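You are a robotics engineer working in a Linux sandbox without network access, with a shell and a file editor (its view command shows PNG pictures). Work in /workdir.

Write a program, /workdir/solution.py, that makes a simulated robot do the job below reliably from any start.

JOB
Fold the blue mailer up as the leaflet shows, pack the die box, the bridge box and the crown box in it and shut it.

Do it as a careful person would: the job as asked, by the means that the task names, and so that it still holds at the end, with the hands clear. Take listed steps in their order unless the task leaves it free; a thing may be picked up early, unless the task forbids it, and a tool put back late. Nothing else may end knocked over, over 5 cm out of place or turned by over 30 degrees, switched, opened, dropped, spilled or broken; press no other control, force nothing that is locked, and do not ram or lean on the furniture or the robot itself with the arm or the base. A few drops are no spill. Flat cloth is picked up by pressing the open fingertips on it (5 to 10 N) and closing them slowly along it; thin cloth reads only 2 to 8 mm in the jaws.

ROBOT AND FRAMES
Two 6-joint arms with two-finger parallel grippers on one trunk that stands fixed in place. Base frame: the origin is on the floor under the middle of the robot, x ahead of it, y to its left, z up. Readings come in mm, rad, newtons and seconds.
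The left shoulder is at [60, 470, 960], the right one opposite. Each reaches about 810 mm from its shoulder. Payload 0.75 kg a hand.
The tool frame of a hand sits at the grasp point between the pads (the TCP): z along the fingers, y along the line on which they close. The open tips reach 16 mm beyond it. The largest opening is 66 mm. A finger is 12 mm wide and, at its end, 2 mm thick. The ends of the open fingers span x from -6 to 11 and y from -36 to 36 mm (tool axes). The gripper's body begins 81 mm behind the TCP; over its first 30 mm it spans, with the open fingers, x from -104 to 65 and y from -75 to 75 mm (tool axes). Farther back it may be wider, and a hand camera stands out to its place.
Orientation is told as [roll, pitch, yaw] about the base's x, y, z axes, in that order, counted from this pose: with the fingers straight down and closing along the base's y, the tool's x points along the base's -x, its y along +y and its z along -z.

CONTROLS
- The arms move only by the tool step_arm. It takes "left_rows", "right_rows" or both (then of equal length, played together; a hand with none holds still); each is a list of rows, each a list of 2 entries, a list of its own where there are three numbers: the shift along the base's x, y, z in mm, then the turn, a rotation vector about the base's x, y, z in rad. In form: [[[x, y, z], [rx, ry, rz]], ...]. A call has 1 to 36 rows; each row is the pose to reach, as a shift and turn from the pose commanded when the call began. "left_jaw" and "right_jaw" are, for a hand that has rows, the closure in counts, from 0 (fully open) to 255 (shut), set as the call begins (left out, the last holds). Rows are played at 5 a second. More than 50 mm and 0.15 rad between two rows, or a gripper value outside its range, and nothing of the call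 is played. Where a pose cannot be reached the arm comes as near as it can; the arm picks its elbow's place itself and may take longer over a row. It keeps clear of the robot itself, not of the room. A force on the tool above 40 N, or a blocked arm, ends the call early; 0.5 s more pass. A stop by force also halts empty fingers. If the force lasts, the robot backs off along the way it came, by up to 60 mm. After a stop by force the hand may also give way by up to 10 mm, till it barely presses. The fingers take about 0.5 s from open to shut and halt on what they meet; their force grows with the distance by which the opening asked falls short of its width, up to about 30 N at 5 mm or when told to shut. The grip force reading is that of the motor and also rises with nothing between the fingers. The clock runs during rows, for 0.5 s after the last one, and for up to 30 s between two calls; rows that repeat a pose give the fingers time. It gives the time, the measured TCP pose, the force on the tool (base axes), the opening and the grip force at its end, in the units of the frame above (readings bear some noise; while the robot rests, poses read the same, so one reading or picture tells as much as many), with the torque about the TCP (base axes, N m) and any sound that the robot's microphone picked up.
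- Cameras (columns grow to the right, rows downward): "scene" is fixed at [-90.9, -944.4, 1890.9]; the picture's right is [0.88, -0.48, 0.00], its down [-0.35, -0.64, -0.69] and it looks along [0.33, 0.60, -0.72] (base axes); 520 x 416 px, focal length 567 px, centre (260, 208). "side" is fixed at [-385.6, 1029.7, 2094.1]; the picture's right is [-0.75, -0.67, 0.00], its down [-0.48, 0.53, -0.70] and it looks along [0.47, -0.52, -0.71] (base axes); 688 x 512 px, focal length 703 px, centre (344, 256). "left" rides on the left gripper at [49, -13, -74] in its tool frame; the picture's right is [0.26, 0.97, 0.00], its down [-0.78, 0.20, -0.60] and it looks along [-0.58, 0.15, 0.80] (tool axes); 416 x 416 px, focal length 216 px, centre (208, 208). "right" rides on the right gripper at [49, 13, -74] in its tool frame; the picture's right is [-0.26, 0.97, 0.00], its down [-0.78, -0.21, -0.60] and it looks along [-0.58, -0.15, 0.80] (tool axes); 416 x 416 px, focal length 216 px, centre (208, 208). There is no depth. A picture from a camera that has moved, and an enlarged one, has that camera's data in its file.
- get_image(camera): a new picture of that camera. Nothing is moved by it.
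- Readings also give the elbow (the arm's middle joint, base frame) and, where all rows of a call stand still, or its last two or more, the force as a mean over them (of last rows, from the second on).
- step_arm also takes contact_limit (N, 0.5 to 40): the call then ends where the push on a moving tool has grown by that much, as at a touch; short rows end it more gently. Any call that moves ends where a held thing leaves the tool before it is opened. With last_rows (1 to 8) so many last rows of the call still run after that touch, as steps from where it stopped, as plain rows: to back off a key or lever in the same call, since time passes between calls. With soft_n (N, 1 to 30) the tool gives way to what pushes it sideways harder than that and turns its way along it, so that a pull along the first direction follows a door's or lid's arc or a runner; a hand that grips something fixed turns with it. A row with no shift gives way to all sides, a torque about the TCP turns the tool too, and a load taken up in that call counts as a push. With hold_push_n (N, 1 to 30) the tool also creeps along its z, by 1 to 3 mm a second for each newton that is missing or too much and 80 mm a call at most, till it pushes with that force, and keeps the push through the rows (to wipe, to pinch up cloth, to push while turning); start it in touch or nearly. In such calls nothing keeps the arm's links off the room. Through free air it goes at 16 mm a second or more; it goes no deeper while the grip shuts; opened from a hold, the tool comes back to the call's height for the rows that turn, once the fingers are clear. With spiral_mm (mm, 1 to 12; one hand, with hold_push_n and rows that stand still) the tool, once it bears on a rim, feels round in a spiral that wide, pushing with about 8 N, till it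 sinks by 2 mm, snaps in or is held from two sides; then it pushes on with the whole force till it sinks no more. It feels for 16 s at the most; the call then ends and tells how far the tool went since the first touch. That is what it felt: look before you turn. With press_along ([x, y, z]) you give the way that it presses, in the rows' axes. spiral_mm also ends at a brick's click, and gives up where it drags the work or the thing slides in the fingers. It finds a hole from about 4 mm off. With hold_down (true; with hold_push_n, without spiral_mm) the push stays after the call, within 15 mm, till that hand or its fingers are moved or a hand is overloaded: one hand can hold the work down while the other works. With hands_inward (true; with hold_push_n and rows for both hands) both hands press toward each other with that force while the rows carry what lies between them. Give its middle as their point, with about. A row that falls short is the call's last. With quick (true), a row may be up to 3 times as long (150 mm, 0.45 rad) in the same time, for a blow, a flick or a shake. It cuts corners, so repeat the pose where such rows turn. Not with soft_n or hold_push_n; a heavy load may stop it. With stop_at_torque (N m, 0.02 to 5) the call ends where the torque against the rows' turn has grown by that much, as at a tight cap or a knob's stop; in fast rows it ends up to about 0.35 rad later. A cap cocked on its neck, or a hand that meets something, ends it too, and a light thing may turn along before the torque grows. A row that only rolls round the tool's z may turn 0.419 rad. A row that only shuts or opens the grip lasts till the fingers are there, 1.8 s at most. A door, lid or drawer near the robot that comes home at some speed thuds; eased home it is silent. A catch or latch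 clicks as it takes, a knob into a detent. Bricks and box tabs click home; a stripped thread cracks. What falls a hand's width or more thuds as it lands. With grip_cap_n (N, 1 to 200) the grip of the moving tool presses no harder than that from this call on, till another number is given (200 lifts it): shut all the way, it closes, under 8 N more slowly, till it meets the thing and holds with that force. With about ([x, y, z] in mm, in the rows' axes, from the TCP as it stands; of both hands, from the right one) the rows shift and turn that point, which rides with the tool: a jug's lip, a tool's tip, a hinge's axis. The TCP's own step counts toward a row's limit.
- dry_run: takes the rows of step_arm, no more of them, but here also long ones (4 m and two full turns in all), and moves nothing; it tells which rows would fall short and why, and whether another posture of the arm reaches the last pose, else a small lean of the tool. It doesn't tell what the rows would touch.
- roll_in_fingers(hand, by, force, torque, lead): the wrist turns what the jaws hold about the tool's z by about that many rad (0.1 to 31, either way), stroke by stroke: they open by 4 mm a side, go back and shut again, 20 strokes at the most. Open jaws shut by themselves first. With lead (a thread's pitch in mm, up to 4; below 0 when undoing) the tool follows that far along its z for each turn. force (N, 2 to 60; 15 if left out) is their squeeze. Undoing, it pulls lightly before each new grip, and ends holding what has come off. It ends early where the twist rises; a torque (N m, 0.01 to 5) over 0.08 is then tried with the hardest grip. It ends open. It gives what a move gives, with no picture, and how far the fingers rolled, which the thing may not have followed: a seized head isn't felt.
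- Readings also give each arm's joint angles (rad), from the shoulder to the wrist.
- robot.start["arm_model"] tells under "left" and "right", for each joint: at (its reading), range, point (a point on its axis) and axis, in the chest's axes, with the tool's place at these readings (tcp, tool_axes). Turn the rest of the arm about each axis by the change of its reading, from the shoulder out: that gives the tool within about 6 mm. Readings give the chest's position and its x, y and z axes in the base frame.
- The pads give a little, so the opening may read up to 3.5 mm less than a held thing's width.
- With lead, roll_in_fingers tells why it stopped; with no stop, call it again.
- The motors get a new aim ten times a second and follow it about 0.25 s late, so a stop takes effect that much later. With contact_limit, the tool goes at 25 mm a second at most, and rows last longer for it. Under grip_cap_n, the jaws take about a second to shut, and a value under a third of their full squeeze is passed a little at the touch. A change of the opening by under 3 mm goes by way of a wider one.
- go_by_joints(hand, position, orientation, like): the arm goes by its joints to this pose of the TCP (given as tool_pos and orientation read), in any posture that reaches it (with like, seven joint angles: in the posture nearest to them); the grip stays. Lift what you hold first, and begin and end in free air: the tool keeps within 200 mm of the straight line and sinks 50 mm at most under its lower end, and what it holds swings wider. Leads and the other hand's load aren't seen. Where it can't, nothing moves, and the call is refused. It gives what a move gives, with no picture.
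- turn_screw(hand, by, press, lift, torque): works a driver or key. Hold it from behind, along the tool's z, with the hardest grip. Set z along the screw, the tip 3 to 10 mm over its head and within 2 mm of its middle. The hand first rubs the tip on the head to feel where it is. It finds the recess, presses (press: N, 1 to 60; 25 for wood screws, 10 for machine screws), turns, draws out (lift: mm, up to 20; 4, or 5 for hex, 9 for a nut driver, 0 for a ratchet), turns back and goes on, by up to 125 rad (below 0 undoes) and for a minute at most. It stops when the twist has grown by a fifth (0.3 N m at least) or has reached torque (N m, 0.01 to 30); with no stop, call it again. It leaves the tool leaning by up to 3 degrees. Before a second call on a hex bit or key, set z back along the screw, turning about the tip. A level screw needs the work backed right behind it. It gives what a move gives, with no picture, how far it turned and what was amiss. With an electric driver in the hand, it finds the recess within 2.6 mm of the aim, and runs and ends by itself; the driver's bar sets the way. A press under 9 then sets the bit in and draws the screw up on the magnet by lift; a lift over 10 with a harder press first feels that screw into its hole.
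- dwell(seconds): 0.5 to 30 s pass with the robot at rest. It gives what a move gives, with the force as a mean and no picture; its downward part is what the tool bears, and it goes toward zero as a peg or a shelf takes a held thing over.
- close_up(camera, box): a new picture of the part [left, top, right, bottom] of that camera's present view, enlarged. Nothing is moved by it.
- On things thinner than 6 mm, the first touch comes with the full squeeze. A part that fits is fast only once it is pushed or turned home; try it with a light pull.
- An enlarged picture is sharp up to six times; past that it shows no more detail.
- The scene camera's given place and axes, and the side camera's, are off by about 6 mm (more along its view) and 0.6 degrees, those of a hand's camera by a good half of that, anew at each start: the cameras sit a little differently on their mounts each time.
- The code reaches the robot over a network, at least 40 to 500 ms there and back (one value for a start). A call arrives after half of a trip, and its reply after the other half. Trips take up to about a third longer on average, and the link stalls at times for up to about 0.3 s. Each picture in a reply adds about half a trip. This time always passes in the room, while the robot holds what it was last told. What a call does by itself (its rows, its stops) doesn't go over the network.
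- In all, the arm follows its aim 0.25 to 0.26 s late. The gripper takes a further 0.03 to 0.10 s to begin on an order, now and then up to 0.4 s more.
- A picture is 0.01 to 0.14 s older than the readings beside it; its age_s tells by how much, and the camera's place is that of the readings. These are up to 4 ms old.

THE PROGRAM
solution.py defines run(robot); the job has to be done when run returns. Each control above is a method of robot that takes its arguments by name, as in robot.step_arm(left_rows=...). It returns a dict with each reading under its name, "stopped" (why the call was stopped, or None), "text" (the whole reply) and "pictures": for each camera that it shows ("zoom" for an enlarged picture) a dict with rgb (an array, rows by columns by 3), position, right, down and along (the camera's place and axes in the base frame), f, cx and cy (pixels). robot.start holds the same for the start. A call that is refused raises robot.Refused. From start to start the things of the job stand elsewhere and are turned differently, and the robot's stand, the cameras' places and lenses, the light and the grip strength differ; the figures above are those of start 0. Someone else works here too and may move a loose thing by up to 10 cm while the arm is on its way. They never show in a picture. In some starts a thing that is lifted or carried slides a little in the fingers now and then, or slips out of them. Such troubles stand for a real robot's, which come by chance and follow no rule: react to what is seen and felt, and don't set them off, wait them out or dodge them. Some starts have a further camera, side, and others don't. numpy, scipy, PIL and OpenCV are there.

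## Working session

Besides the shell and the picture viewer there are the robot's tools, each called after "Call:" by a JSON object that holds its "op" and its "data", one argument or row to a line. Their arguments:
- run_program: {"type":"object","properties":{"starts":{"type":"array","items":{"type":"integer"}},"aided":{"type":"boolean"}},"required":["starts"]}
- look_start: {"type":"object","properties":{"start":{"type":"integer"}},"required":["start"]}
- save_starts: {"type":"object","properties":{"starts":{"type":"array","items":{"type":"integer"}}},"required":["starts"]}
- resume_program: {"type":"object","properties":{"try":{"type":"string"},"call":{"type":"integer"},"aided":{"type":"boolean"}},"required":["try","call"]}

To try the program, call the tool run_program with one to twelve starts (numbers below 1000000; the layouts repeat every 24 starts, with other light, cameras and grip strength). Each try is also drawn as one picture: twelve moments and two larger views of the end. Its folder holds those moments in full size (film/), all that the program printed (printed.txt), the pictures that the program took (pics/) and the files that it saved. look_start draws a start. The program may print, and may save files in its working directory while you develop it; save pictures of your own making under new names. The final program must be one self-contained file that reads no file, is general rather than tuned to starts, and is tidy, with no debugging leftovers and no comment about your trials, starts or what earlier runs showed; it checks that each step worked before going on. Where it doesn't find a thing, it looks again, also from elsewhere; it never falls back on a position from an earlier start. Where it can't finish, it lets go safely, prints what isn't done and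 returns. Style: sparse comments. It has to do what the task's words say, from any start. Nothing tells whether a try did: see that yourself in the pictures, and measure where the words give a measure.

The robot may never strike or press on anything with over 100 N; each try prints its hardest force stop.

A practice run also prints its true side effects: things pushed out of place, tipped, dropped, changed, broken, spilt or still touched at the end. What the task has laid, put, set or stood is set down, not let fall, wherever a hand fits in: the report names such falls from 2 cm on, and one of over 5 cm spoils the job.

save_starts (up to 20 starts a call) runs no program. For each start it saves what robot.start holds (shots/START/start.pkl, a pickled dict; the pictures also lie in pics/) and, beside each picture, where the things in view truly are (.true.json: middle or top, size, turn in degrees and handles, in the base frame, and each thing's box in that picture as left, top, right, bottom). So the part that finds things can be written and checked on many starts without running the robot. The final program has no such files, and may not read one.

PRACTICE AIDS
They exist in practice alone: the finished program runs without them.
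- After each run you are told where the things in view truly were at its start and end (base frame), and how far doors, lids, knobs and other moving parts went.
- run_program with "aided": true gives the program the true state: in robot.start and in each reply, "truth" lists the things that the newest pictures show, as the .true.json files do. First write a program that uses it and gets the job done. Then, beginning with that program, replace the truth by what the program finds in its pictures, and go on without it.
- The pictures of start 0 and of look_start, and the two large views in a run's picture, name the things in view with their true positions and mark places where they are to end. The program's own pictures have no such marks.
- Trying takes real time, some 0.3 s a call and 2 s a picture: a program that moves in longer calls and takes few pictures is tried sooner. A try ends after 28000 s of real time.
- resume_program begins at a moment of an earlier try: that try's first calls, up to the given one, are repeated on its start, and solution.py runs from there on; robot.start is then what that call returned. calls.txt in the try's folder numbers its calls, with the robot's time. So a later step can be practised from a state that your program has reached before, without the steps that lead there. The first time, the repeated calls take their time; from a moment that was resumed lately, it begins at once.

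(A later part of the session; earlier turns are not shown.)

```bash
cd /workdir && wc -l src/*.py
```

```text
  245 src/arm.py
   79 src/calib.py
   20 src/e1.py
   33 src/e10.py
   16 src/e11.py
   26 src/e12.py
   12 src/e13.py
    6 src/e14.py
   27 src/e2.py
   17 src/e3.py
   32 src/e4.py
   28 src/e5.py
   21 src/e6.py
   11 src/e7.py
   29 src/e8.py
    9 src/e9.py
  117 src/eyes.py
   42 src/head.py
  402 src/job.py
  161 src/model.py
  206 src/vision.py
  100 src/x_dev.py
   75 src/x_lib.py
 1714 total
```

```bash
cd /workdir && cat src/head.py src/model.py src/arm.py
```

```text
import copy
import functools
import itertools

import cv2
import numpy as np
from scipy.optimize import least_squares
from scipy.spatial.distance import cdist
from scipy.spatial.transform import Rotation

UP = np.array([0, 0, 1.0])


class Trouble(Exception):
    """A step that could not be done."""


class NoWay(Trouble):
    """A step for which no clear poses were found."""


def turn(vector):
    return Rotation.from_rotvec(vector).as_matrix()


def rotvec(R):
    return Rotation.from_matrix(R).as_rotvec()


def unit(v):
    v = np.asarray(v, float)
    return v / np.linalg.norm(v)


def cos(degrees):
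    return np.cos(np.radians(degrees))


def sin(degrees):
    return np.sin(np.radians(degrees))


# ---------------------------------------------------------------- the mailer
# Mailer axes: u toward the lid, v to the left, w up from the card's middle plane.
TABLE = 740.0
CARD = 3.0
HALF_U, HALF_V, WALL = 56.5, 88.25, 65.0


def _mirror(half):
    return half + [(u, -v) for u, v in reversed(half)]


def _arc(u, v, r, a0, a1, n):
    return [(u + r * np.cos(a), v + r * np.sin(a)) for a in np.radians(np.linspace(a0, a1, n))]


def _panels():
    """name: (parent, a point on the crease, direction away from it, outline)"""
    ear = [(59.9, 85), (59.9, 133.7), (63.5, 137.3), (103.3, 137.3), (117.2, 113.1), (119.7, 85)]
    wing = [(125.0, 76.7), (126.5, 86.6), (129.9, 96.5), (135.8, 105.8), (144.8, 114.5), (156.4, 124),
            (169.7, 133.4), (204.5, 133.4), (225.0, 76.7)]
    out = {
        'base': (None, (0, 0), (1, 0), _mirror([(-HALF_U, HALF_V), (HALF_U, HALF_V)])),
        'front': ('base', (-HALF_U, 0), (-1, 0), _mirror([(-121.5, 86), (-HALF_U, 86)])),
        'back': ('base', (HALF_U, 0), (1, 0), _mirror([(HALF_U, 86), (121.5, 86)])),
        'lid': ('back', (121.5, 0), (1, 0), _mirror([(121.5, 78), (231.3, 78)])),
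        'tuck': ('lid', (231.3, 0), (1, 0), _mirror([(231.3, 72.7)] + _arc(268.5, 50.7, 22, 90, 0, 5))),
    }
    for s in (1, -1):
        def side(points, su=1):
            return [(su * u, s * v) for u, v in points]
        out['front_ear', s] = ('front', (0, 85 * s), (0, s), side(ear, -1))
        out['back_ear', s] = ('back', (0, 85 * s), (0, s), side(ear))
        out['wing', s] = ('lid', (0, 76.7 * s), (0, s), side(wing))
        out['outer', s] = ('base', (0, HALF_V * s), (0, s),
                           side([(-58, HALF_V), (-58, 153.25), (58, 153.25), (58, HALF_V)]))
        out['top', s] = (('outer', s), (0, 153.25 * s), (0, s),
                         side([(-53.8, 153.25), (-53.8, 160.25), (53.8, 160.25), (53.8, 153.25)]))
        out['inner', s] = (('top', s), (0, 160.25 * s), (0, s),
                           side([(-53.8, 160.25), (-50.8, 223.2), (50.8, 223.2), (53.8, 160.25)]))
    return out


PANELS = _panels()
NAMES = list(PANELS)
INDEX = {n: i for i, n in enumerate(NAMES)}
PARENT = [INDEX.get(PANELS[n][0], -1) for n in NAMES]
PIVOT = np.array([[*PANELS[n][1], 0] for n in NAMES], float)
AXIS = np.cross([[*PANELS[n][2], 0] for n in NAMES], [0, 0, 1.0])
OUTLINE = [np.array(PANELS[n][3], float) for n in NAMES]
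MOVES = np.eye(len(NAMES), dtype=bool)
for _i in range(1, len(NAMES)):
    MOVES[_i] |= MOVES[PARENT[_i]]


def _inside(i, uv, margin=0.0):
    """Which of these points of the flat blank lie in panel i, grown by margin."""
    a = OUTLINE[i]
    e = np.roll(a, -1, 0) - a
    n = np.column_stack([e[:, 1], -e[:, 0]]) / np.linalg.norm(e, axis=1)[:, None]
    n *= np.sign(((a - a.mean(0)) * n).sum(1))[:, None]
    return (uv @ n.T - (a * n).sum(1) < margin).all(-1)


def _edge_samples(step=4.0):
    """Rows of panel, u, v, outward normal, and the crease that the edge lies on (0 for a cut edge)."""
    rows = []

    def add(i, a, b, centre, sign=1):
        a, b = np.asarray(a, float), np.asarray(b, float)
        length = np.linalg.norm(b - a)
        n = np.array([b[1] - a[1], a[0] - b[0]]) / length
        n *= sign * np.sign(n @ (a - centre))
        count = max(1, int(length / step))
        for t in (np.arange(count) + 0.5) / count:
            p = a + t * (b - a)
            crease = 0
            for j in range(len(NAMES)):
                if sign > 0 and (PARENT[j] == i or PARENT[i] == j) and _inside(j, (p + 0.7 * n)[None])[0]:
                    crease = max(i, j)
            notch = NAMES[i] == 'front' and p[0] < -121 and abs(p[1]) < 12
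            tab = abs(p[1]) > 223 and 17 < abs(p[0]) < 42
            if not notch and not tab:
                rows.append([i, *p, *n, crease])

    for i, poly in enumerate(OUTLINE):
        for a, b in zip(poly, np.roll(poly, -1, 0)):
            add(i, a, b, poly.mean(0))
    for su in (1, -1):
        for sv in (1, -1):
            slot = np.array([(18, 79), (41.6, 79), (41.6, 83.3), (18, 83.3)]) * [su, sv]
            for a, b in zip(slot, np.roll(slot, -1, 0)):
                add(0, a, b, slot.mean(0), -1)
    notch = _arc(-121.5, 0, 10.5, -75, 75, 6)
    for a, b in zip(notch, notch[1:]):
        add(INDEX['front'], a, b, np.array([-121.5, 0]), -1)
    return np.array(rows)


EDGES = _edge_samples()
_grid = np.mgrid[-120:292:9, -220:224:9].reshape(2, -1).T
SURFACE = [np.vstack([_grid[_inside(i, _grid)], EDGES[EDGES[:, 0] == i, 1:3]]) for i in range(len(NAMES))]


class Mailer:
    """The mailer's pose and the angles of its creases."""

    def __init__(self, x, y, yaw):
        self.p = np.array([x, y, TABLE + CARD / 2])
        self.R = turn([0, 0, yaw])
        self.angle = np.zeros(len(NAMES))

    def copy(self):
        return copy.deepcopy(self)

    def __getitem__(self, name):
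        return np.degrees(self.angle[INDEX[name]])

    def __setitem__(self, name, degrees):
        self.angle[INDEX[name]] = np.radians(degrees)

    @property
    def yaw(self):
        return np.arctan2(self.R[1, 0], self.R[0, 0])

    def at(self, u, v, w):
        return self.p + self.R @ [u, v, w]

    def local(self, point):
        return (point - self.p) @ self.R

    def frames(self):
        Rs, ps = [self.R], [self.p]
        folds = Rotation.from_rotvec(AXIS * self.angle[:, None]).as_matrix()
        for i in range(1, len(NAMES)):
            R = Rs[PARENT[i]] @ folds[i]
            ps.append(ps[PARENT[i]] + (Rs[PARENT[i]] - R) @ PIVOT[i])
            Rs.append(R)
        return np.array(Rs), np.array(ps)

    def on(self, name, u, v, w=0.0):
        """Where a point of the flat blank now is."""
        Rs, ps = self.frames()
        return ps[INDEX[name]] + Rs[INDEX[name]] @ [u, v, w]

    def folded(self, angles):
        other = self.copy()
        for name, degrees in angles.items():
            other[name] = degrees
        return other

    def tipped(self, name, degrees):
        """Folded at this panel's crease, with the panel staying where it is."""
        other = self.folded({name: degrees})
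        (R0, p0), (R1, p1) = ([part[INDEX[name]] for part in m.frames()] for m in (self, other))
        other.R, other.p = R0 @ R1.T @ self.R, p0 + R0 @ R1.T @ (self.p - p1)
        return other

    def cloud(self, without=()):
        """Points all over the card."""
        return np.vstack([p + uv[:0 if name in without else None] @ R[:, :2].T
                          for name, uv, R, p in zip(NAMES, SURFACE, *self.frames())])
# ---------------------------------------------------------------- the arms
TOOL_DOWN = np.diag([-1.0, 1, -1])
TIP = np.array([3.2, 0, 16.0])
OPEN = 66.0


def _spin(axis, a):
    c, s = np.cos(a), np.sin(a)
    return np.array({'x': [[1, 0, 0], [0, c, -s], [0, s, c]], 'y': [[c, 0, s], [0, 1, 0], [-s, 0, c]],
                     'z': [[c, -s, 0], [s, c, 0], [0, 0, 1]]}[axis])


def pointing(heading, dip=90, roll=0):
    """Tool axes with the fingers at this heading and dip; without roll they close level, across the heading."""
    heading, dip, roll = np.radians([heading, dip, roll])
    return _spin('z', heading) @ _spin('y', dip - np.pi / 2) @ TOOL_DOWN @ _spin('z', roll)


# The hand's body as blocks (low and high corner), from the fingertips: slide rail, both cameras, wrist.
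BLOCKS = np.array([((-22, -78, -127), (22, 78, -97)), ((22, -20, -110), (62, 20, -82)),
                   ((-108, -22, -161), (-30, 22, -116)), ((-30, -30, -230), (30, 30, -127))], float)
BODY = np.array([(x, y, z) for low, high in BLOCKS
                 for x in np.linspace(low[0], high[0], 3) for y in np.linspace(low[1], high[1], 2 + int(high[1] / 20))
                 for z in np.linspace(low[2], high[2], 2 + int((high[2] - low[2]) / 40))])


def hand_points(p, R, width):
    fingers = [(x * (5 + 0.345 * d), s * (width / 2 + y), -d) for d in (0, 15, 30, 50, 70)
               for x in (-1, 1) for s in (1, -1) for y in (0.1 * d, 2.2 + 0.43 * d)]
    return p + np.vstack([BODY, fingers]) @ R.T


def body_gap(points, p, R):
    local = ((points - p) @ R)[:, None]
    return np.sqrt((np.maximum(np.maximum(BLOCKS[:, 0] - local, local - BLOCKS[:, 1]), 0) ** 2).sum(2).min(initial=1e6))


def finger_gap(points, p, R, width):
    x, y, z = ((points - p) @ R).T
    d, y = np.clip(-z, 0, 72), np.abs(y) - width / 2
    outside = [np.abs(x) - 5 - 0.345 * d, np.maximum(0.1 * d - y, y - 2.2 - 0.43 * d), np.maximum(z, -97 - z)]
    return np.sqrt((np.maximum(outside, 0) ** 2).sum(0).min(initial=1e6))


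class Arm:
    """One arm. Joints: azimuth, shoulder, elbow, forearm roll, wrist pitch, wrist roll.

    Its poses are those of the point midway between the fingertips, corrected by the calibration."""
    LOW = np.array([-3.0, -1.7, 0.55, -2.95, 0.25, -2.95])
    HIGH = np.array([3.0, 1.2, 3.0, 2.95, 2.1, 2.95])
    STIFFNESS = np.array([43, 265, 227, 10.4, 37, 10.4])
    UPPER, FORE, HAND = 305.94, 300.0, 199.7
    BEND = np.arctan2(60, 300)
    FLANGE = np.array([[0, 0, 1.0], [0, 1, 0], [-1, 0, 0]])

    def __init__(self, name, start):
        self.name, self.side = name, 1 if name == 'left' else -1
        self.shoulder = np.array(start['chest position']) + [60, 470 * self.side, 0]
        self.offset, self.mount = np.zeros(6), np.zeros(6)
        self.read(start)
        self.restart(self.tool(self.q))

    def read(self, reply):
        s = -self.side
        self.q = np.array(reply[self.name + '_joint angles'])[[0, 1, 3, 4, 5, 6]] * [s, 1, 1, s, 1, s]
        self.width = reply[self.name + '_grip_width']
        self.told = (np.array(reply[self.name + '_tool_pos']),
                     Rotation.from_euler('xyz', reply[self.name + '_orientation']).as_matrix() @ TOOL_DOWN)

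    def restart(self, sent):
        self.sent, self.goal = sent, self.q.copy()
        self.way, self.trim, self.force = np.zeros(6), np.zeros(6), np.zeros(3)

    def chain(self, q):
        """Elbow, wrist and the tool's axes."""
        R = _spin('z', q[0])
        elbow = self.shoulder + R @ _spin('y', q[1] + self.BEND)[:, 2] * self.UPPER
        R = R @ _spin('y', q[1] + q[2] - np.pi / 2)
        return elbow, elbow + R[:, 0] * self.FORE, R @ _spin('x', q[3]) @ _spin('y', q[4]) @ _spin('x', q[5]) @ self.FLANGE

    def tool(self, q):
        _, wrist, R = self.chain(q)
        return wrist + R[:, 2] * self.HAND, R

    def pose(self, q):
        p, R = self.tool(q + self.offset)
        return p + R @ TIP, R

    @property
    def p(self):
        return self.pose(self.q)[0]

    @property
    def R(self):
        return self.pose(self.q)[1]

    @property
    def aim(self):
        return self.pose(self.goal)

    def swing(self, R):
        return np.linalg.norm(rotvec(R @ self.aim[1].T))

    def joints(self, p, R):
        d = p - R @ TIP - R[:, 2] * self.HAND - self.shoulder
        a, b, reach = self.UPPER, self.FORE, np.linalg.norm(d)
        lift = np.arccos(np.clip((a * a + reach * reach - b * b) / (2 * a * reach), -1, 1))
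        bend = np.arccos(np.clip((reach * reach - a * a - b * b) / (2 * a * b), -1, 1))
        q = [np.arctan2(d[1], d[0]), np.arctan2(np.hypot(d[0], d[1]), d[2]) - lift - self.BEND, bend + self.BEND]
        W = (_spin('z', q[0]) @ _spin('y', q[1] + q[2] - np.pi / 2)).T @ R @ self.FLANGE.T
        wrist = [np.arctan2(W[1, 0], -W[2, 0]), np.arccos(np.clip(W[0, 0], -1, 1)), np.arctan2(W[0, 1], W[0, 2])]
        return np.array(q + wrist) - self.offset

    def room(self, poses):
        """How far, in rad, these poses in a row stay from the joints' limits."""
        q = np.unwrap([self.joints(*pose[:2]) for pose in poses], axis=0)
        return min((q - self.LOW).min(), (self.HIGH - q).min())

    def torque(self, q, force):
        here = self.pose(q)[0]
        return np.array([(self.pose(q + 1e-3 * e)[0] - here) @ force for e in np.eye(6)])

    def command(self, q, force):
        """Takes q as the next goal; gives the pose to ask for, allowing for sag, friction and a force to exert."""
        elbow, wrist, R = self.chain(q)
        out = np.array([np.cos(q[0]), np.sin(q[0]), 0])
        upper, fore, hand = (elbow - self.shoulder) @ out, (wrist - elbow) @ out, R[:, 2] @ out
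        sag = np.array([0, 0.0564 * upper + 0.0386 * fore + 2.84 * hand, 0.0273 * fore + 2 * hand, 0, 0, 0])
        sag[3:5] = 5 * np.hypot(*R[:2, 2]) * np.array([0, np.cos(q[3])])
        friction = np.array([5.4, 0.5 + 0.53 * abs(sag[1]), 6.9, 2.5, 2.2, 5.0])
        spring = self.torque(q, force) / self.STIFFNESS if force.any() else 0
        self.way = np.clip(self.way + (q - self.goal) / 0.0015, -1, 1)
        self.trim *= np.exp(-np.abs(q - self.goal) / 0.15)
        self.goal, self.force = q, force
        return self.tool(q + (self.way * friction - sag) / 1000 + spring + self.trim)

    def between(self, a, b, t):
        """The pose at share t of the way between two sets of joint angles."""
        (p0, R0), (p1, R1) = self.pose(a), self.pose(b)
        if np.abs(b - a)[3:].max() < 0.8:
            R = turn(t * rotvec(R1 @ R0.T)) @ R0
        else:
            R = self.pose(a + t * (b - a))[1]
        return p0 + t * (p1 - p0), R

    def camera(self, picture):
        """Where the hand's camera is said to sit, in tool axes."""
        p, R = self.told
        axes = np.column_stack([picture['right'], picture['down'], picture['along']])
        return (np.array(picture['position']) - p) @ R, Rotation.from_matrix(R.T @ axes).as_matrix()


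def counts(width):
    return int(np.interp(width, [0, 0.5, 4, 14, 25, 45, 56, OPEN], [255, 250, 240, 200, 160, 80, 40, 0]))


class Body:
    """Both arms, moved along fingertip poses (place, axes) or (place, axes, force to exert)."""

    def __init__(self, robot):
        self.robot = robot
        self.left, self.right = self.arms = [Arm(name, robot.start) for name in ('left', 'right')]

    def call(self, control, **arguments):
        reply = getattr(self.robot, control)(**arguments)
        if 'left_tool_pos' in reply:
            for arm in self.arms:
                arm.read(reply)
        return reply

    def jump(self, arm, p, R):
        """Goes by the joints, in free air; afterwards the commanded pose is known for sure."""
        q = arm.joints(p, R)
        p, R = arm.tool(q)
        s = -arm.side
        self.call('go_by_joints', hand=arm.name, position=p.tolist(), like=np.insert(q * [s, 1, 1, s, 1, s], 2, 0).tolist(),
                  orientation=Rotation.from_matrix(R @ TOOL_DOWN).as_euler('xyz').tolist())
        arm.restart((p, R))

    def move(self, paths, speed=140, jaws=None, rest=0, **options):
        """paths: for each arm a list of poses; the arms go through theirs in step. jaws: openings in mm."""
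        plans = {arm: [] for arm in paths}
        for k in range(max(map(len, paths.values()))):
            legs, rows = {}, 1
            for arm, path in paths.items():
                p, R, *force = path[min(k, len(path) - 1)]
                q0, f0 = plans[arm][-1] if plans[arm] else (arm.goal, arm.force)
                q = arm.joints(np.asarray(p, float), R)
                if np.linalg.norm(arm.pose(q)[0] - p) > 3:
                    raise Trouble(f'the {arm.name} arm cannot reach {np.round(p)}')
                legs[arm] = q0, q, f0, np.array(force[0] if force else np.zeros(3), float)
                probes = [arm.between(q0, q, t) for t in np.linspace(0, 1, 5)]
                swing = 4 * max(np.linalg.norm(rotvec(b[1] @ a[1].T)) for a, b in zip(probes, probes[1:]))
                rows = max(rows, swing / min(0.115, speed / 700), np.linalg.norm(p - probes[0][0]) / (speed / 5),
                           np.linalg.norm(legs[arm][3] - f0) / 4)
            rows = int(np.ceil(rows))
            for arm, (q0, q, f0, f) in legs.items():
                plans[arm] += [(arm.joints(*arm.between(q0, q, t)), f0 + t * (f - f0)) for t in np.arange(1, rows + 1) / rows]
        poses = {arm: [arm.command(*step) for step in plan + plan[-1:] * rest] for arm, plan in plans.items()}
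        options.update({arm.name + '_jaw': counts(width) for arm, width in (jaws or {}).items()})
        self.play(poses, options)

    def play(self, poses, options):
        def gap(a, b):
            return max(np.linalg.norm(a[0] - b[0]) / 48, np.linalg.norm(rotvec(a[1] @ b[1].T)) / 0.145)

        while any(poses.values()):
            rows, last = {arm: [] for arm in poses}, {arm: arm.sent for arm in poses}
            for _ in range(36):
                if not any(poses.values()) or any(r and np.linalg.norm(r[-1][1]) > 2.8 for r in rows.values()):
                    break
                share = 1 / np.ceil(max(gap(poses[arm][0], last[arm]) for arm in poses) + 1e-9)
                for arm in poses:
                    (p0, R0), (p, R) = last[arm], poses[arm].pop(0) if share == 1 else poses[arm][0]
                    p, R = last[arm] = p0 + share * (p - p0), turn(share * rotvec(R @ R0.T)) @ R0
                    rows[arm].append([(p - arm.sent[0]).tolist(), rotvec(R @ arm.sent[1].T).tolist()])
            reply = self.call('step_arm', **{arm.name + '_rows': rows[arm] for arm in rows}, **options)
            short = [key for key in reply if 'out of reach' in key or 'short' in key]
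            for arm in poses:
                arm.sent = last[arm]
            if reply['stopped'] or short:
                for arm in poses:
                    arm.restart(arm.told)
                raise Trouble(f"a move was cut short: {reply['stopped'] or short[0]}")

    def settle(self, *arms, within=1.2):
        """Works off what the joints still lack of their goals."""
        for _ in range(3):
            poses = {}
            for arm in arms:
                if np.linalg.norm(arm.p - arm.aim[0]) > within:
                    lack = arm.goal - arm.q
                    off = np.abs(lack) > 0.0012
                    onward = np.sign(lack) * arm.way > 0.5
                    arm.trim += np.clip(lack, -0.03, 0.03) * (off & onward)
                    arm.way = np.where(off, np.sign(lack), arm.way)
                    poses[arm] = [arm.command(arm.goal, arm.force)]
            if not poses:
                break
            self.play(poses, {})

    def grip(self, arm, width, **options):
        self.move({arm: [(*arm.aim, arm.force)]}, jaws={arm: width}, rest=1, **options)
```

```bash
cd /workdir && cat src/job.py
```

```text
# ---------------------------------------------------------------- reaching
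def behind(p, R, push, width):
    """The hand's pose that puts the end of the rear finger, as seen along push, at p."""
    return p + R[:, 1] * np.sign(R[:, 1] @ push) * width / 2, R


def sole(R):
    """How far a fingertip's lowest corner lies under its middle."""
    return (5 * abs(R[2, 0]) + 2.2 * abs(R[2, 1])) * UP


def leaning(arm, push, back=(0,), aside=(0,)):
    """Tool axes that close along push, with their rank: leaning back and to the left by these angles, best first."""
    level = np.cross(UP, push)
    axes = [(abs(a - back[0]) + 0.3 * abs(b - aside[0]), turn(-np.radians(a) * level) @ turn(-np.radians(b) * push)
             @ pointing(bearing(push), 90, roll)) for a in back for b in aside for roll in (90, -90)]
    return [(rank + arm.swing(R), R) for rank, R in axes]


def on_platform(p, R):
    points = hand_points(p, R, OPEN)
    return ((points[:, 0] < 205) & (points[:, 2] < 848)).any()


def flatwise(heading, roll):
    """Tool axes, in a flat panel's axes, with the fingers on both its faces."""
    return pointing(heading, 0, 90 + roll)


HOLDING = 14
ANY_SIDE = (0, 10, -10, 20, -20, 30, -30, 38, -38)


class Reacher(Watcher):
    things = np.zeros((0, 3))

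    def other(self, arm):
        return self.right if arm is self.left else self.left

    def hindrance(self, arm, poses, width, touch=(), alone=False, margin=4, mailer=None):
        """What is in the way of these poses, if anything. The fingers may touch the panels named."""
        if arm.room(poses) < 0:
            return 'the joints'
        other = self.other(arm)
        others = hand_points(*other.aim, other.width)
        mailer = mailer or self.mailer
        card, raised = mailer.cloud(), mailer.cloud(touch)
        raised = raised[raised[:, 2] > TABLE + 5]
        for p, R, *_ in poses:
            body = p + BODY @ R.T
            if body[:, 2].min() < TABLE + 8:
                return 'the table'
            if on_platform(p, R):
                return 'the platform'
            if not alone and min(body_gap(others, p, R), finger_gap(others, p, R, width)) < 22:
                return 'the other hand'
            if body_gap(card, p, R) < margin + 2 or finger_gap(raised, p, R, width) < margin:
                return 'the card'
            if min(body_gap(self.things, p, R), finger_gap(self.things, p, R, width)) < margin:
                return 'another thing'

    def over(self, arm, p, R, height):
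        p = np.r_[p[:2], max(p[2], TABLE + height)]
        while arm.joints(p, R)[2] < arm.LOW[2] + 0.05:
            p = p + 5 * unit((arm.shoulder - p) * [1, 1, 0])
        return p, R

    def travel(self, arm, p, R, width):
        """Up, across by the lowest clear way, and down to the pose."""
        self.let_go(arm, 0)
        for height in (25, 50, 90, 130, 180, 250):
            ends = self.over(arm, *arm.aim, height), self.over(arm, p, R, height)
            a, b = (arm.joints(*end) for end in ends)
            way = [arm.between(a, b, t) for t in np.linspace(0, 1, 14)]
            if not self.hindrance(arm, way, max(width, arm.width), margin=10):
                break
        else:
            print('no clear way', self.hindrance(arm, way, max(width, arm.width), margin=10))
        if abs(width - arm.width) < 3:
            return self.move({arm: [*ends, (p, R)]})
        self.move({arm: [ends[0]]})
        self.move({arm: [ends[1], (p, R)]}, jaws={arm: width})

    def let_go(self, arm, rise=30):
        p, R = arm.aim
        if arm.force.any() or rise:
            self.move({arm: [(p, R), (p + rise * unit(0.2 * UP - R[:, 2]), R)]})

    def stand_back(self, arm):
        R = pointing(-60 * arm.side, 75)
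        self.travel(arm, np.r_[360, self.mailer.p[1] + 270 * arm.side, TABLE + 150], R, arm.width)

    def press(self, arm, p, R, force=21):
        other = self.other(arm)
        if body_gap(hand_points(*other.aim, other.width), p + 40 * UP, R) < 70:
            self.stand_back(other)
        self.travel(arm, p + 8 * UP, R, HOLDING)
        self.move({arm: [(p, R), (p, R, -force * UP)]}, speed=40)

    def stances(self, arm, spots):
        """Poses, best first, in which both fingertips press on one of these spots of the flat card."""
        options = []
        for k, spot in enumerate(spots):
            p = self.mailer.at(*spot, CARD / 2)
            if arm.force.any() and np.linalg.norm(p - arm.p) < 15:
                options.append((-9, arm.aim))
            for aside, dip, roll in itertools.product((-40, -20, 0, 20, 40), range(35, 91, 5), (0, -70, 70)):
                R = pointing(bearing(p - arm.shoulder) + aside, dip, roll)
                if arm.room([(p, R)]) > 0 and not on_platform(p - 30 * UP, R):
                    rank = 6 * k + abs(aside) / 5 + abs(dip - 65) / 3 + abs(roll) / 7
                    options.append((rank, (p + sole(R) + abs(R[2, 1]) * HOLDING / 2 * UP, R)))
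        return [pose for _, pose in sorted(options, key=lambda option: option[0])
                if not self.hindrance(arm, [pose], HOLDING, alone=True)]

    def arrange(self, arm, options, plan, width, moved, spots):
        """Takes the best option whose plan (hand poses, the mailer's states) is clear and leaves the other hand room.

        That hand is put to press on one of the spots, or stands back if there are none; with None it stays."""
        other, clear = self.other(arm), {}
        stances = functools.cache(lambda: self.stances(other, spots) if spots else [other.aim if spots is None else None])
        options = [option for _, option in sorted(options, key=lambda option: option[0])]

        def work(option):
            poses, states = plan(option)
            why = arm.room(poses) < 0 and 'the joints'
            for pose, m in zip(poses, states):
                why = why or self.hindrance(arm, [pose], width, moved, alone=True, mailer=m)
            self.why(why, poses)
            card = np.vstack([m.cloud() for m in states])[::2]
            return not why and (card[card[:, 2] > TABLE + 6], np.vstack([hand_points(*pose[:2], width) for pose in poses]))

        def gap(pose, card, hand):
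            return min(min(body_gap(points, *pose), finger_gap(points, *pose, HOLDING)) + bonus
                       for points, bonus in ((card, 99 if spots is None else 18), (hand, 0)))

        for need in (35, 22):
            for k, option in enumerate(options):
                if k not in clear:
                    clear[k] = work(option)
                for stance in stances() if clear[k] else ():
                    if stance is None:
                        if gap(other.aim, *clear[k]) < 60:
                            self.stand_back(other)
                        self.let_go(other, 30 * other.force.any())
                        return option
                    if gap(stance, *clear[k]) > need:
                        self.chosen(arm, plan(option)[0], stance, gap(stance, *clear[k]))
                        if spots and not (other.force.any() and np.allclose(stance[0], other.aim[0])):
                            self.press(other, *stance)
                        return option
        raise NoWay(f'the hands cannot get at the {moved[0]}')


# ---------------------------------------------------------------- folding
HANDLE = 'back_ear', 1


class Folder(Reacher):
    def unpinch(self, arm, width=30, away=30):
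        self.grip(arm, width)
        p, R = arm.aim
        self.move({arm: [self.over(arm, p - away * R[:, 2], R, p[2] - TABLE + 0.8 * away)]}, speed=100)

    def take(self, arm, name, spots, headings, states, holds=(), touch=(), width=36):
        """Pinches a panel at one of these spots; gives the poses that carry it through these states of the mailer.

        headings: ways that the fingers may point in the flat panel, best first."""
        def plan(option):
            spot, grasp = option
            poses = [(m.on(name, *spot), m.frames()[0][INDEX[name]] @ grasp) for m in states]
            line = spot - np.arange(60)[:, None] * grasp[:2, 2]
            depth = _inside(INDEX[name], line).sum()
            edge, R = self.mailer.on(name, *line[depth - 1]), poses[0][1]
            return [(edge + k * R[:, 2], R) for k in (-9, 0.6 * depth)] + poses, [self.mailer] * 2 + states

        options = [(10 * i + 4 * k + arm.swing(plan((spot, grasp))[0][0][1]), (spot, grasp))
                   for i, spot in enumerate(spots) for k, heading in enumerate(headings)
                   for grasp in (flatwise(heading, 0), flatwise(heading, 180))]
        before, first, *poses = plan(self.arrange(arm, options, plan, 6, [name, *touch], holds))[0]
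        self.travel(arm, *before, width)
        self.move({arm: [first, poses[0]]}, speed=70)
        self.settle(arm, within=2)
        self.grip(arm, 0)
        if arm.width < 0.7:
            raise Trouble(f'the pinch missed the {name}')
        return [(*pose, m) for pose, m in zip(poses, states)]

    def carry(self, arm, steps, speed=80):
        self.move({arm: [(p, R) for p, R, _ in steps]}, speed=speed)
        self.mailer = steps[-1][2].copy()
        self.probe_all(arm, self.mailer)

    def between(self, start, end, steps):
        """States of the mailer on the way from some crease angles to others."""
        return [self.mailer.folded({name: start.get(name, self.mailer[name]) * (1 - t) + end[name] * t for name in end})
                for t in np.linspace(0, 1, steps + 1)]

    def slide(self, m, x, y, yaw):
        """States of the mailer on the way to another place."""
        states, spin = [], (yaw - m.yaw + np.pi) % (2 * np.pi) - np.pi
        for t, up in ((0, 0), (0.05, 2), (0.5, 2), (1, 2), (1, 0)):
            states.append(m.copy())
            states[-1].p, states[-1].R = m.p + np.r_[t * ([x, y] - m.p[:2]), up], turn(t * spin * UP) @ m.R
        return states

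    def shift(self, arm, *place):
        """Slides the blank to this place by its ear."""
        self.carry(arm, self.take(arm, HANDLE, [(95, 115)], (-90, -75, -105, -60, -120), self.slide(self.mailer, *place)))
        self.unpinch(arm)

    def twist_ear(self, arm, s, holds):
        ear = 'front_ear', s
        states = self.between({'front': 88}, {'front': 88, ear: 158}, 8)
        steps = self.take(arm, ear, [(-100, 123 * s)], (0, -15 * s, 15 * s), states, holds, ['front'], width=26)
        self.carry(arm, steps)
        self.carry(arm, steps[:3:-1])
        self.unpinch(arm, 16, 35)

    def raise_flap(self, arm, s, holds):
        inner, outer = ('inner', s), ('outer', s)
        start = max(42 - self.mailer[outer] - self.mailer['top', s], self.mailer[inner])
        states = self.between({inner: start}, {outer: 66, inner: -self.mailer['top', s]}, 5)
        steps = self.take(arm, inner, [(0, 208 * s)], [-90 * s + k for k in ANY_SIDE], states, holds)
        self.carry(arm, steps, 60)
        self.carry(arm, steps[:2:-1])
        self.unpinch(arm)

    def by_handle(self, arm, states_for, tilts, headings, holds):
        """Pinches the left back ear for states_for(the ear's angle, a tilt)."""
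        for tilt in tilts:
            for angle in (62, 50, 40):
                try:
                    return self.take(arm, HANDLE, [(99, 116)], headings, states_for(angle, tilt), holds)
                except NoWay:
                    pass
        raise NoWay('the back ear is out of reach')

    def break_front(self, arm):
        """Tips the blank up over its front wall, which the other hand keeps on the table."""
        def states(ear, most):
            return [self.mailer.folded({HANDLE: ear}).tipped('front', most * t / 4) for t in range(5)]

        steps = self.by_handle(arm, states, (64, 56), (-120, -110, -130, -100), [(-100, -55), (-105, -70), (-95, -35)])
        self.carry(arm, steps)
        self.let_go(self.other(arm), 55)
        self.carry(arm, steps[::-1])
        self.unpinch(arm)

    def break_right(self, arm):
        """Tips the blank up over its right side; the table turns the back ear and the wing up with it."""
        def states(ear, most):
            return [self.mailer.folded({HANDLE: ear, 'back': -min(3, tip / 5), ('back_ear', -1): tip + 2, ('wing', -1): 0.85 * tip})
                    .tipped(('outer', -1), tip) for tip in most * np.arange(5) / 4]

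        steps = self.by_handle(arm, states, (64, 57, 50), (-90, -75, -105, -60), [(25, -112), (25, -120), (15, -125), (25, -132)])
        self.carry(arm, steps + steps[::-1])
        self.unpinch(arm)

    def push_ear(self, arm, ear):
        """Pushes a standing back ear round against its wall with the shut fingers."""
        m, s = self.mailer, ear[1]

        def plan(R):
            angles = np.linspace(m[ear] - 18, 170, 7)
            return ([(m.folded({ear: a}).on(ear, 88, 123 * s, -7), R) for a in angles],
                    [m.folded({ear: max(a, m[ear])}) for a in angles])

        ahead = np.degrees(m.yaw)
        options = [(abs(k - 30) + abs(dip - 55), pointing(ahead - s * k, dip, roll))
                   for k in (15, 30, 45, 60) for dip in (45, 55, 65) for roll in (0, 180)]
        poses = plan(self.arrange(arm, options, plan, 0, [ear, 'back'], None))[0]
        self.travel(arm, poses[0][0] - 25 * poses[0][1][:, 2], poses[0][1], 0)
        self.move({arm: poses + poses[-1:]}, speed=60)
        self.probe_all(arm, m)
        self.move({arm: poses[:2:-1] + [(poses[3][0] - 40 * poses[3][1][:, 2], poses[3][1])]}, speed=90)

    def break_back(self, arm, *place):
        def states(ear, most):
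            up = self.between({HANDLE: ear}, {'back': most, HANDLE: ear}, 6)
            return up + up[5:3:-1] + self.slide(up[3], *place)

        self.carry(arm, self.by_handle(arm, states, (84, 76, 68), (-105, -95, -115, -85), ()))
        self.unpinch(arm)

    def raise_back(self, arm):
        """Stands the back wall up by the lid's wing; the lid's crease gives a little."""
        states = self.between({}, {'back': 91, 'lid': 13}, 5)
        self.carry(arm, self.take(arm, ('wing', 1), [(168, 112)], (-125, -115, -135, -105), states))
        self.move({arm: [(*arm.aim, -4 * UP)]})

    def scoop(self, arm, s, holds, width=58):
        """Gets one finger under a side's raised edge and pushes the side upright."""
        m, inward = self.mailer, -s * self.mailer.R[:, 1]
        inner, outer = ('inner', s), ('outer', s)
        edge = m.on(inner, 0, 223.2 * s, -CARD / 2)
        states = self.between({outer: m[outer] + 2}, {outer: 88}, 7)

        def plan(R):
            low = np.r_[edge[:2], max(TABLE + 2, edge[2] - 22)]
            under = (edge[2] - low[2]) * np.tan(np.arcsin(R[:, 2] @ inward / np.hypot(R[:, 2] @ inward, R[2, 2])) - 0.1)
            tips = [low - 12 * inward, low + (under + 2) * inward]
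            tips += [state.on(inner, 0, (223.2 - min(under + 3 * k, 24)) * s, -CARD / 2) for k, state in enumerate(states)]
            return [behind(tip + sole(R), R, inward, width) for tip in tips], [m, m] + states

        options = leaning(arm, inward, (45, 40, 35), ANY_SIDE)
        poses = plan(self.arrange(arm, options, plan, width, self.family(outer), holds))[0]
        self.travel(arm, *poses[0], width)
        self.settle(arm)
        for a, b in ((1, 2), (2, 5), (5, None)):
            self.move({arm: poses[a:b]}, speed=60)
            self.probe(b, arm, outer, width)
        self.move({arm: poses[:5:-1] + [(poses[6][0] - 50 * poses[6][1][:, 2], poses[6][1])]}, speed=100)

    def roll(self, arm, s, holds, width=58):
        """Pushes a raised side over its wall with the leading finger, straddles the wall and squeezes it home."""
        m, inward = self.mailer, -s * self.mailer.R[:, 1]
        edge = m.local(m.on(('inner', s), 0, 223.2 * s))
        x0, z0 = HALF_V - s * edge[1], edge[2]
        way = [(x0 - 18, z0 - 22, 25), (x0 + 4, z0 - 22, 25)]
        way += [point for point in ((-59, 95, 24), (-20, 112, 20)) if point[0] > x0 + 14]
        way += [(8, 112, 15), (26, 103, 10), (40, 85, 4), (42, 62, 0), (40, 40, 0), (33, 24, 0)]

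        def at(R, x, z, lean):
            return behind(m.at(-6, s * (HALF_V - x), z), turn(np.radians(lean) * np.cross(inward, UP)) @ R, -inward, width)

        def plan(R):
            return [at(R, *point) for point in way], [done] * len(way)

        sides = [('inner', s), ('top', s), ('outer', s), ('front_ear', s), ('back_ear', s)]
        done = m.folded({name: 90 for name in sides})
        options = leaning(arm, inward, (3, 0, 7, 10), [s * -k for k in (12, 18, 6, 25, 32)])
        poses = plan(self.arrange(arm, options, plan, width, sides, holds))[0]
        self.travel(arm, *poses[0], width)
        for a, b in ((0, -6), (-6, -4), (-4, -2), (-2, None)):
            self.move({arm: poses[a:b]}, speed=70)
            self.probe(way[a:b][-1], arm, ('inner', s), -width)
            self.peek('roll')
        self.grip(arm, 0)
        self.probe('shut', arm, ('inner', s), 0)
        self.peek('roll', expect={('outer', s): 90, ('top', s): 90, ('inner', s): 90})

    def arc(self, name, u, v, degrees, w=0.0):
        """Where a point of the flat blank would be with that panel's crease at this angle."""
        return self.mailer.folded({name: degrees}).on(name, u, v, w)

    def outward(self, name):
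        return self.mailer.R @ np.cross(UP, AXIS[INDEX[name]])

    def family(self, name):
        return [n for n, moves in zip(NAMES, MOVES[:, INDEX[name]]) if moves]

    def lift_edge(self, arm, name, u, v, back, spots, width=OPEN, force=6):
        """Presses one fingertip against a flat panel's edge and carries that up by friction."""
        out = self.outward(name)

        def at(R, angle, away=0.0, up=0.0):
            return behind(self.arc(name, u, v, angle) + sole(R) + away * out + up * UP, R, -out, width)

        def plan(R):
            return [at(R, 0, 8, -1), at(R, 30), at(R, 60)], [self.mailer.folded({name: a}) for a in (0, 30, 60)]

        R = self.arrange(arm, leaning(arm, -out, back, ANY_SIDE), plan, width, self.family(name), spots)
        push = unit((self.other(arm).p - self.mailer.at(u, v, 0)) * [1, 1, 0])
        self.travel(arm, *at(R, 0, 6, 7), width)
        self.settle(arm)
        self.move({arm: [(*at(R, 0, 6, -1.5), -2.5 * UP)]}, speed=30)
        self.probe('touch', arm, name, width)
        ramp = ((3, 0.15), (0, 0.3), (-2, 0.45), (-2, 0.45), (-1, 0.65), (0, 0.85), (0, 1))
        self.move({arm: [(*at(R, 0, away, -1.5), share * force * push - 2.5 * UP) for away, share in ramp]}, speed=30)
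        self.probe('in', arm, name, width)
        self.move({arm: [(*at(R, 0, 0, -1), force * push - UP)] + [(*at(R, a), force * push) for a in (0, 3, 10)]}, speed=12)
        self.probe(10, arm, name, width)
        if (arm.p - arm.aim[0]) @ out < -12:
            return self.let_go(arm)
        for group in (((14, 1), (18, 1), (22, 1)), ((27, 1), (33, 0.9)), ((40, 0.8), (48, 0.6), (56, 0.4))):
            self.move({arm: [(*at(R, a), share * force * push) for a, share in group]}, speed=25)
            self.probe(group[-1][0], arm, name, width)
        self.move({arm: [at(R, 58), at(R, 56, 12, 12), at(R, 56, 30, 12)]}, speed=60)

    def sweep(self, arm, name, u, v, back, spots, most=176, width=30, depth=22):
        """Pushes a raised panel over by its edge with one finger behind it, and lets it come back."""
        out = self.outward(name)
        hinge = self.mailer.on(name, *np.where(AXIS[INDEX[name]][:2], (u, v), PIVOT[INDEX[name]][:2]))
        start = max(3, self.mailer[name] - 12)

        def at(R, angle, away=0.0, up=0.0):
            along = unit(R[:, 2] - np.cross(UP, out) * (R[:, 2] @ np.cross(UP, out)))
            inward = unit(hinge - self.arc(name, u, v, angle))
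            p = self.arc(name, u, v, angle, -CARD / 2) + depth * (along if along @ out > inward @ out else inward)
            p[2] = max(p[2], TABLE + 1.5)
            return behind(p + sole(R) + away * out + up * UP, R, -out, width)

        def plan(R):
            angles = np.linspace(start, most, 5)
            return [at(R, a, 8 * (a == start)) for a in angles], [self.mailer.folded({name: a}) for a in angles]

        R = self.arrange(arm, leaning(arm, -out, back, ANY_SIDE), plan, width, self.family(name), spots)
        self.travel(arm, *at(R, start, 8), width)
        for group in np.array_split(np.r_[np.arange(start, most, 12), most, most], 3):
            self.move({arm: [at(R, a) for a in group]}, speed=70)
            self.probe(group[-1], arm, name, width)
        self.move({arm: [at(R, a) for a in np.linspace(most, 0.45 * most, 6)] + [at(R, 0.42 * most, 5, 35)]}, speed=80)
```

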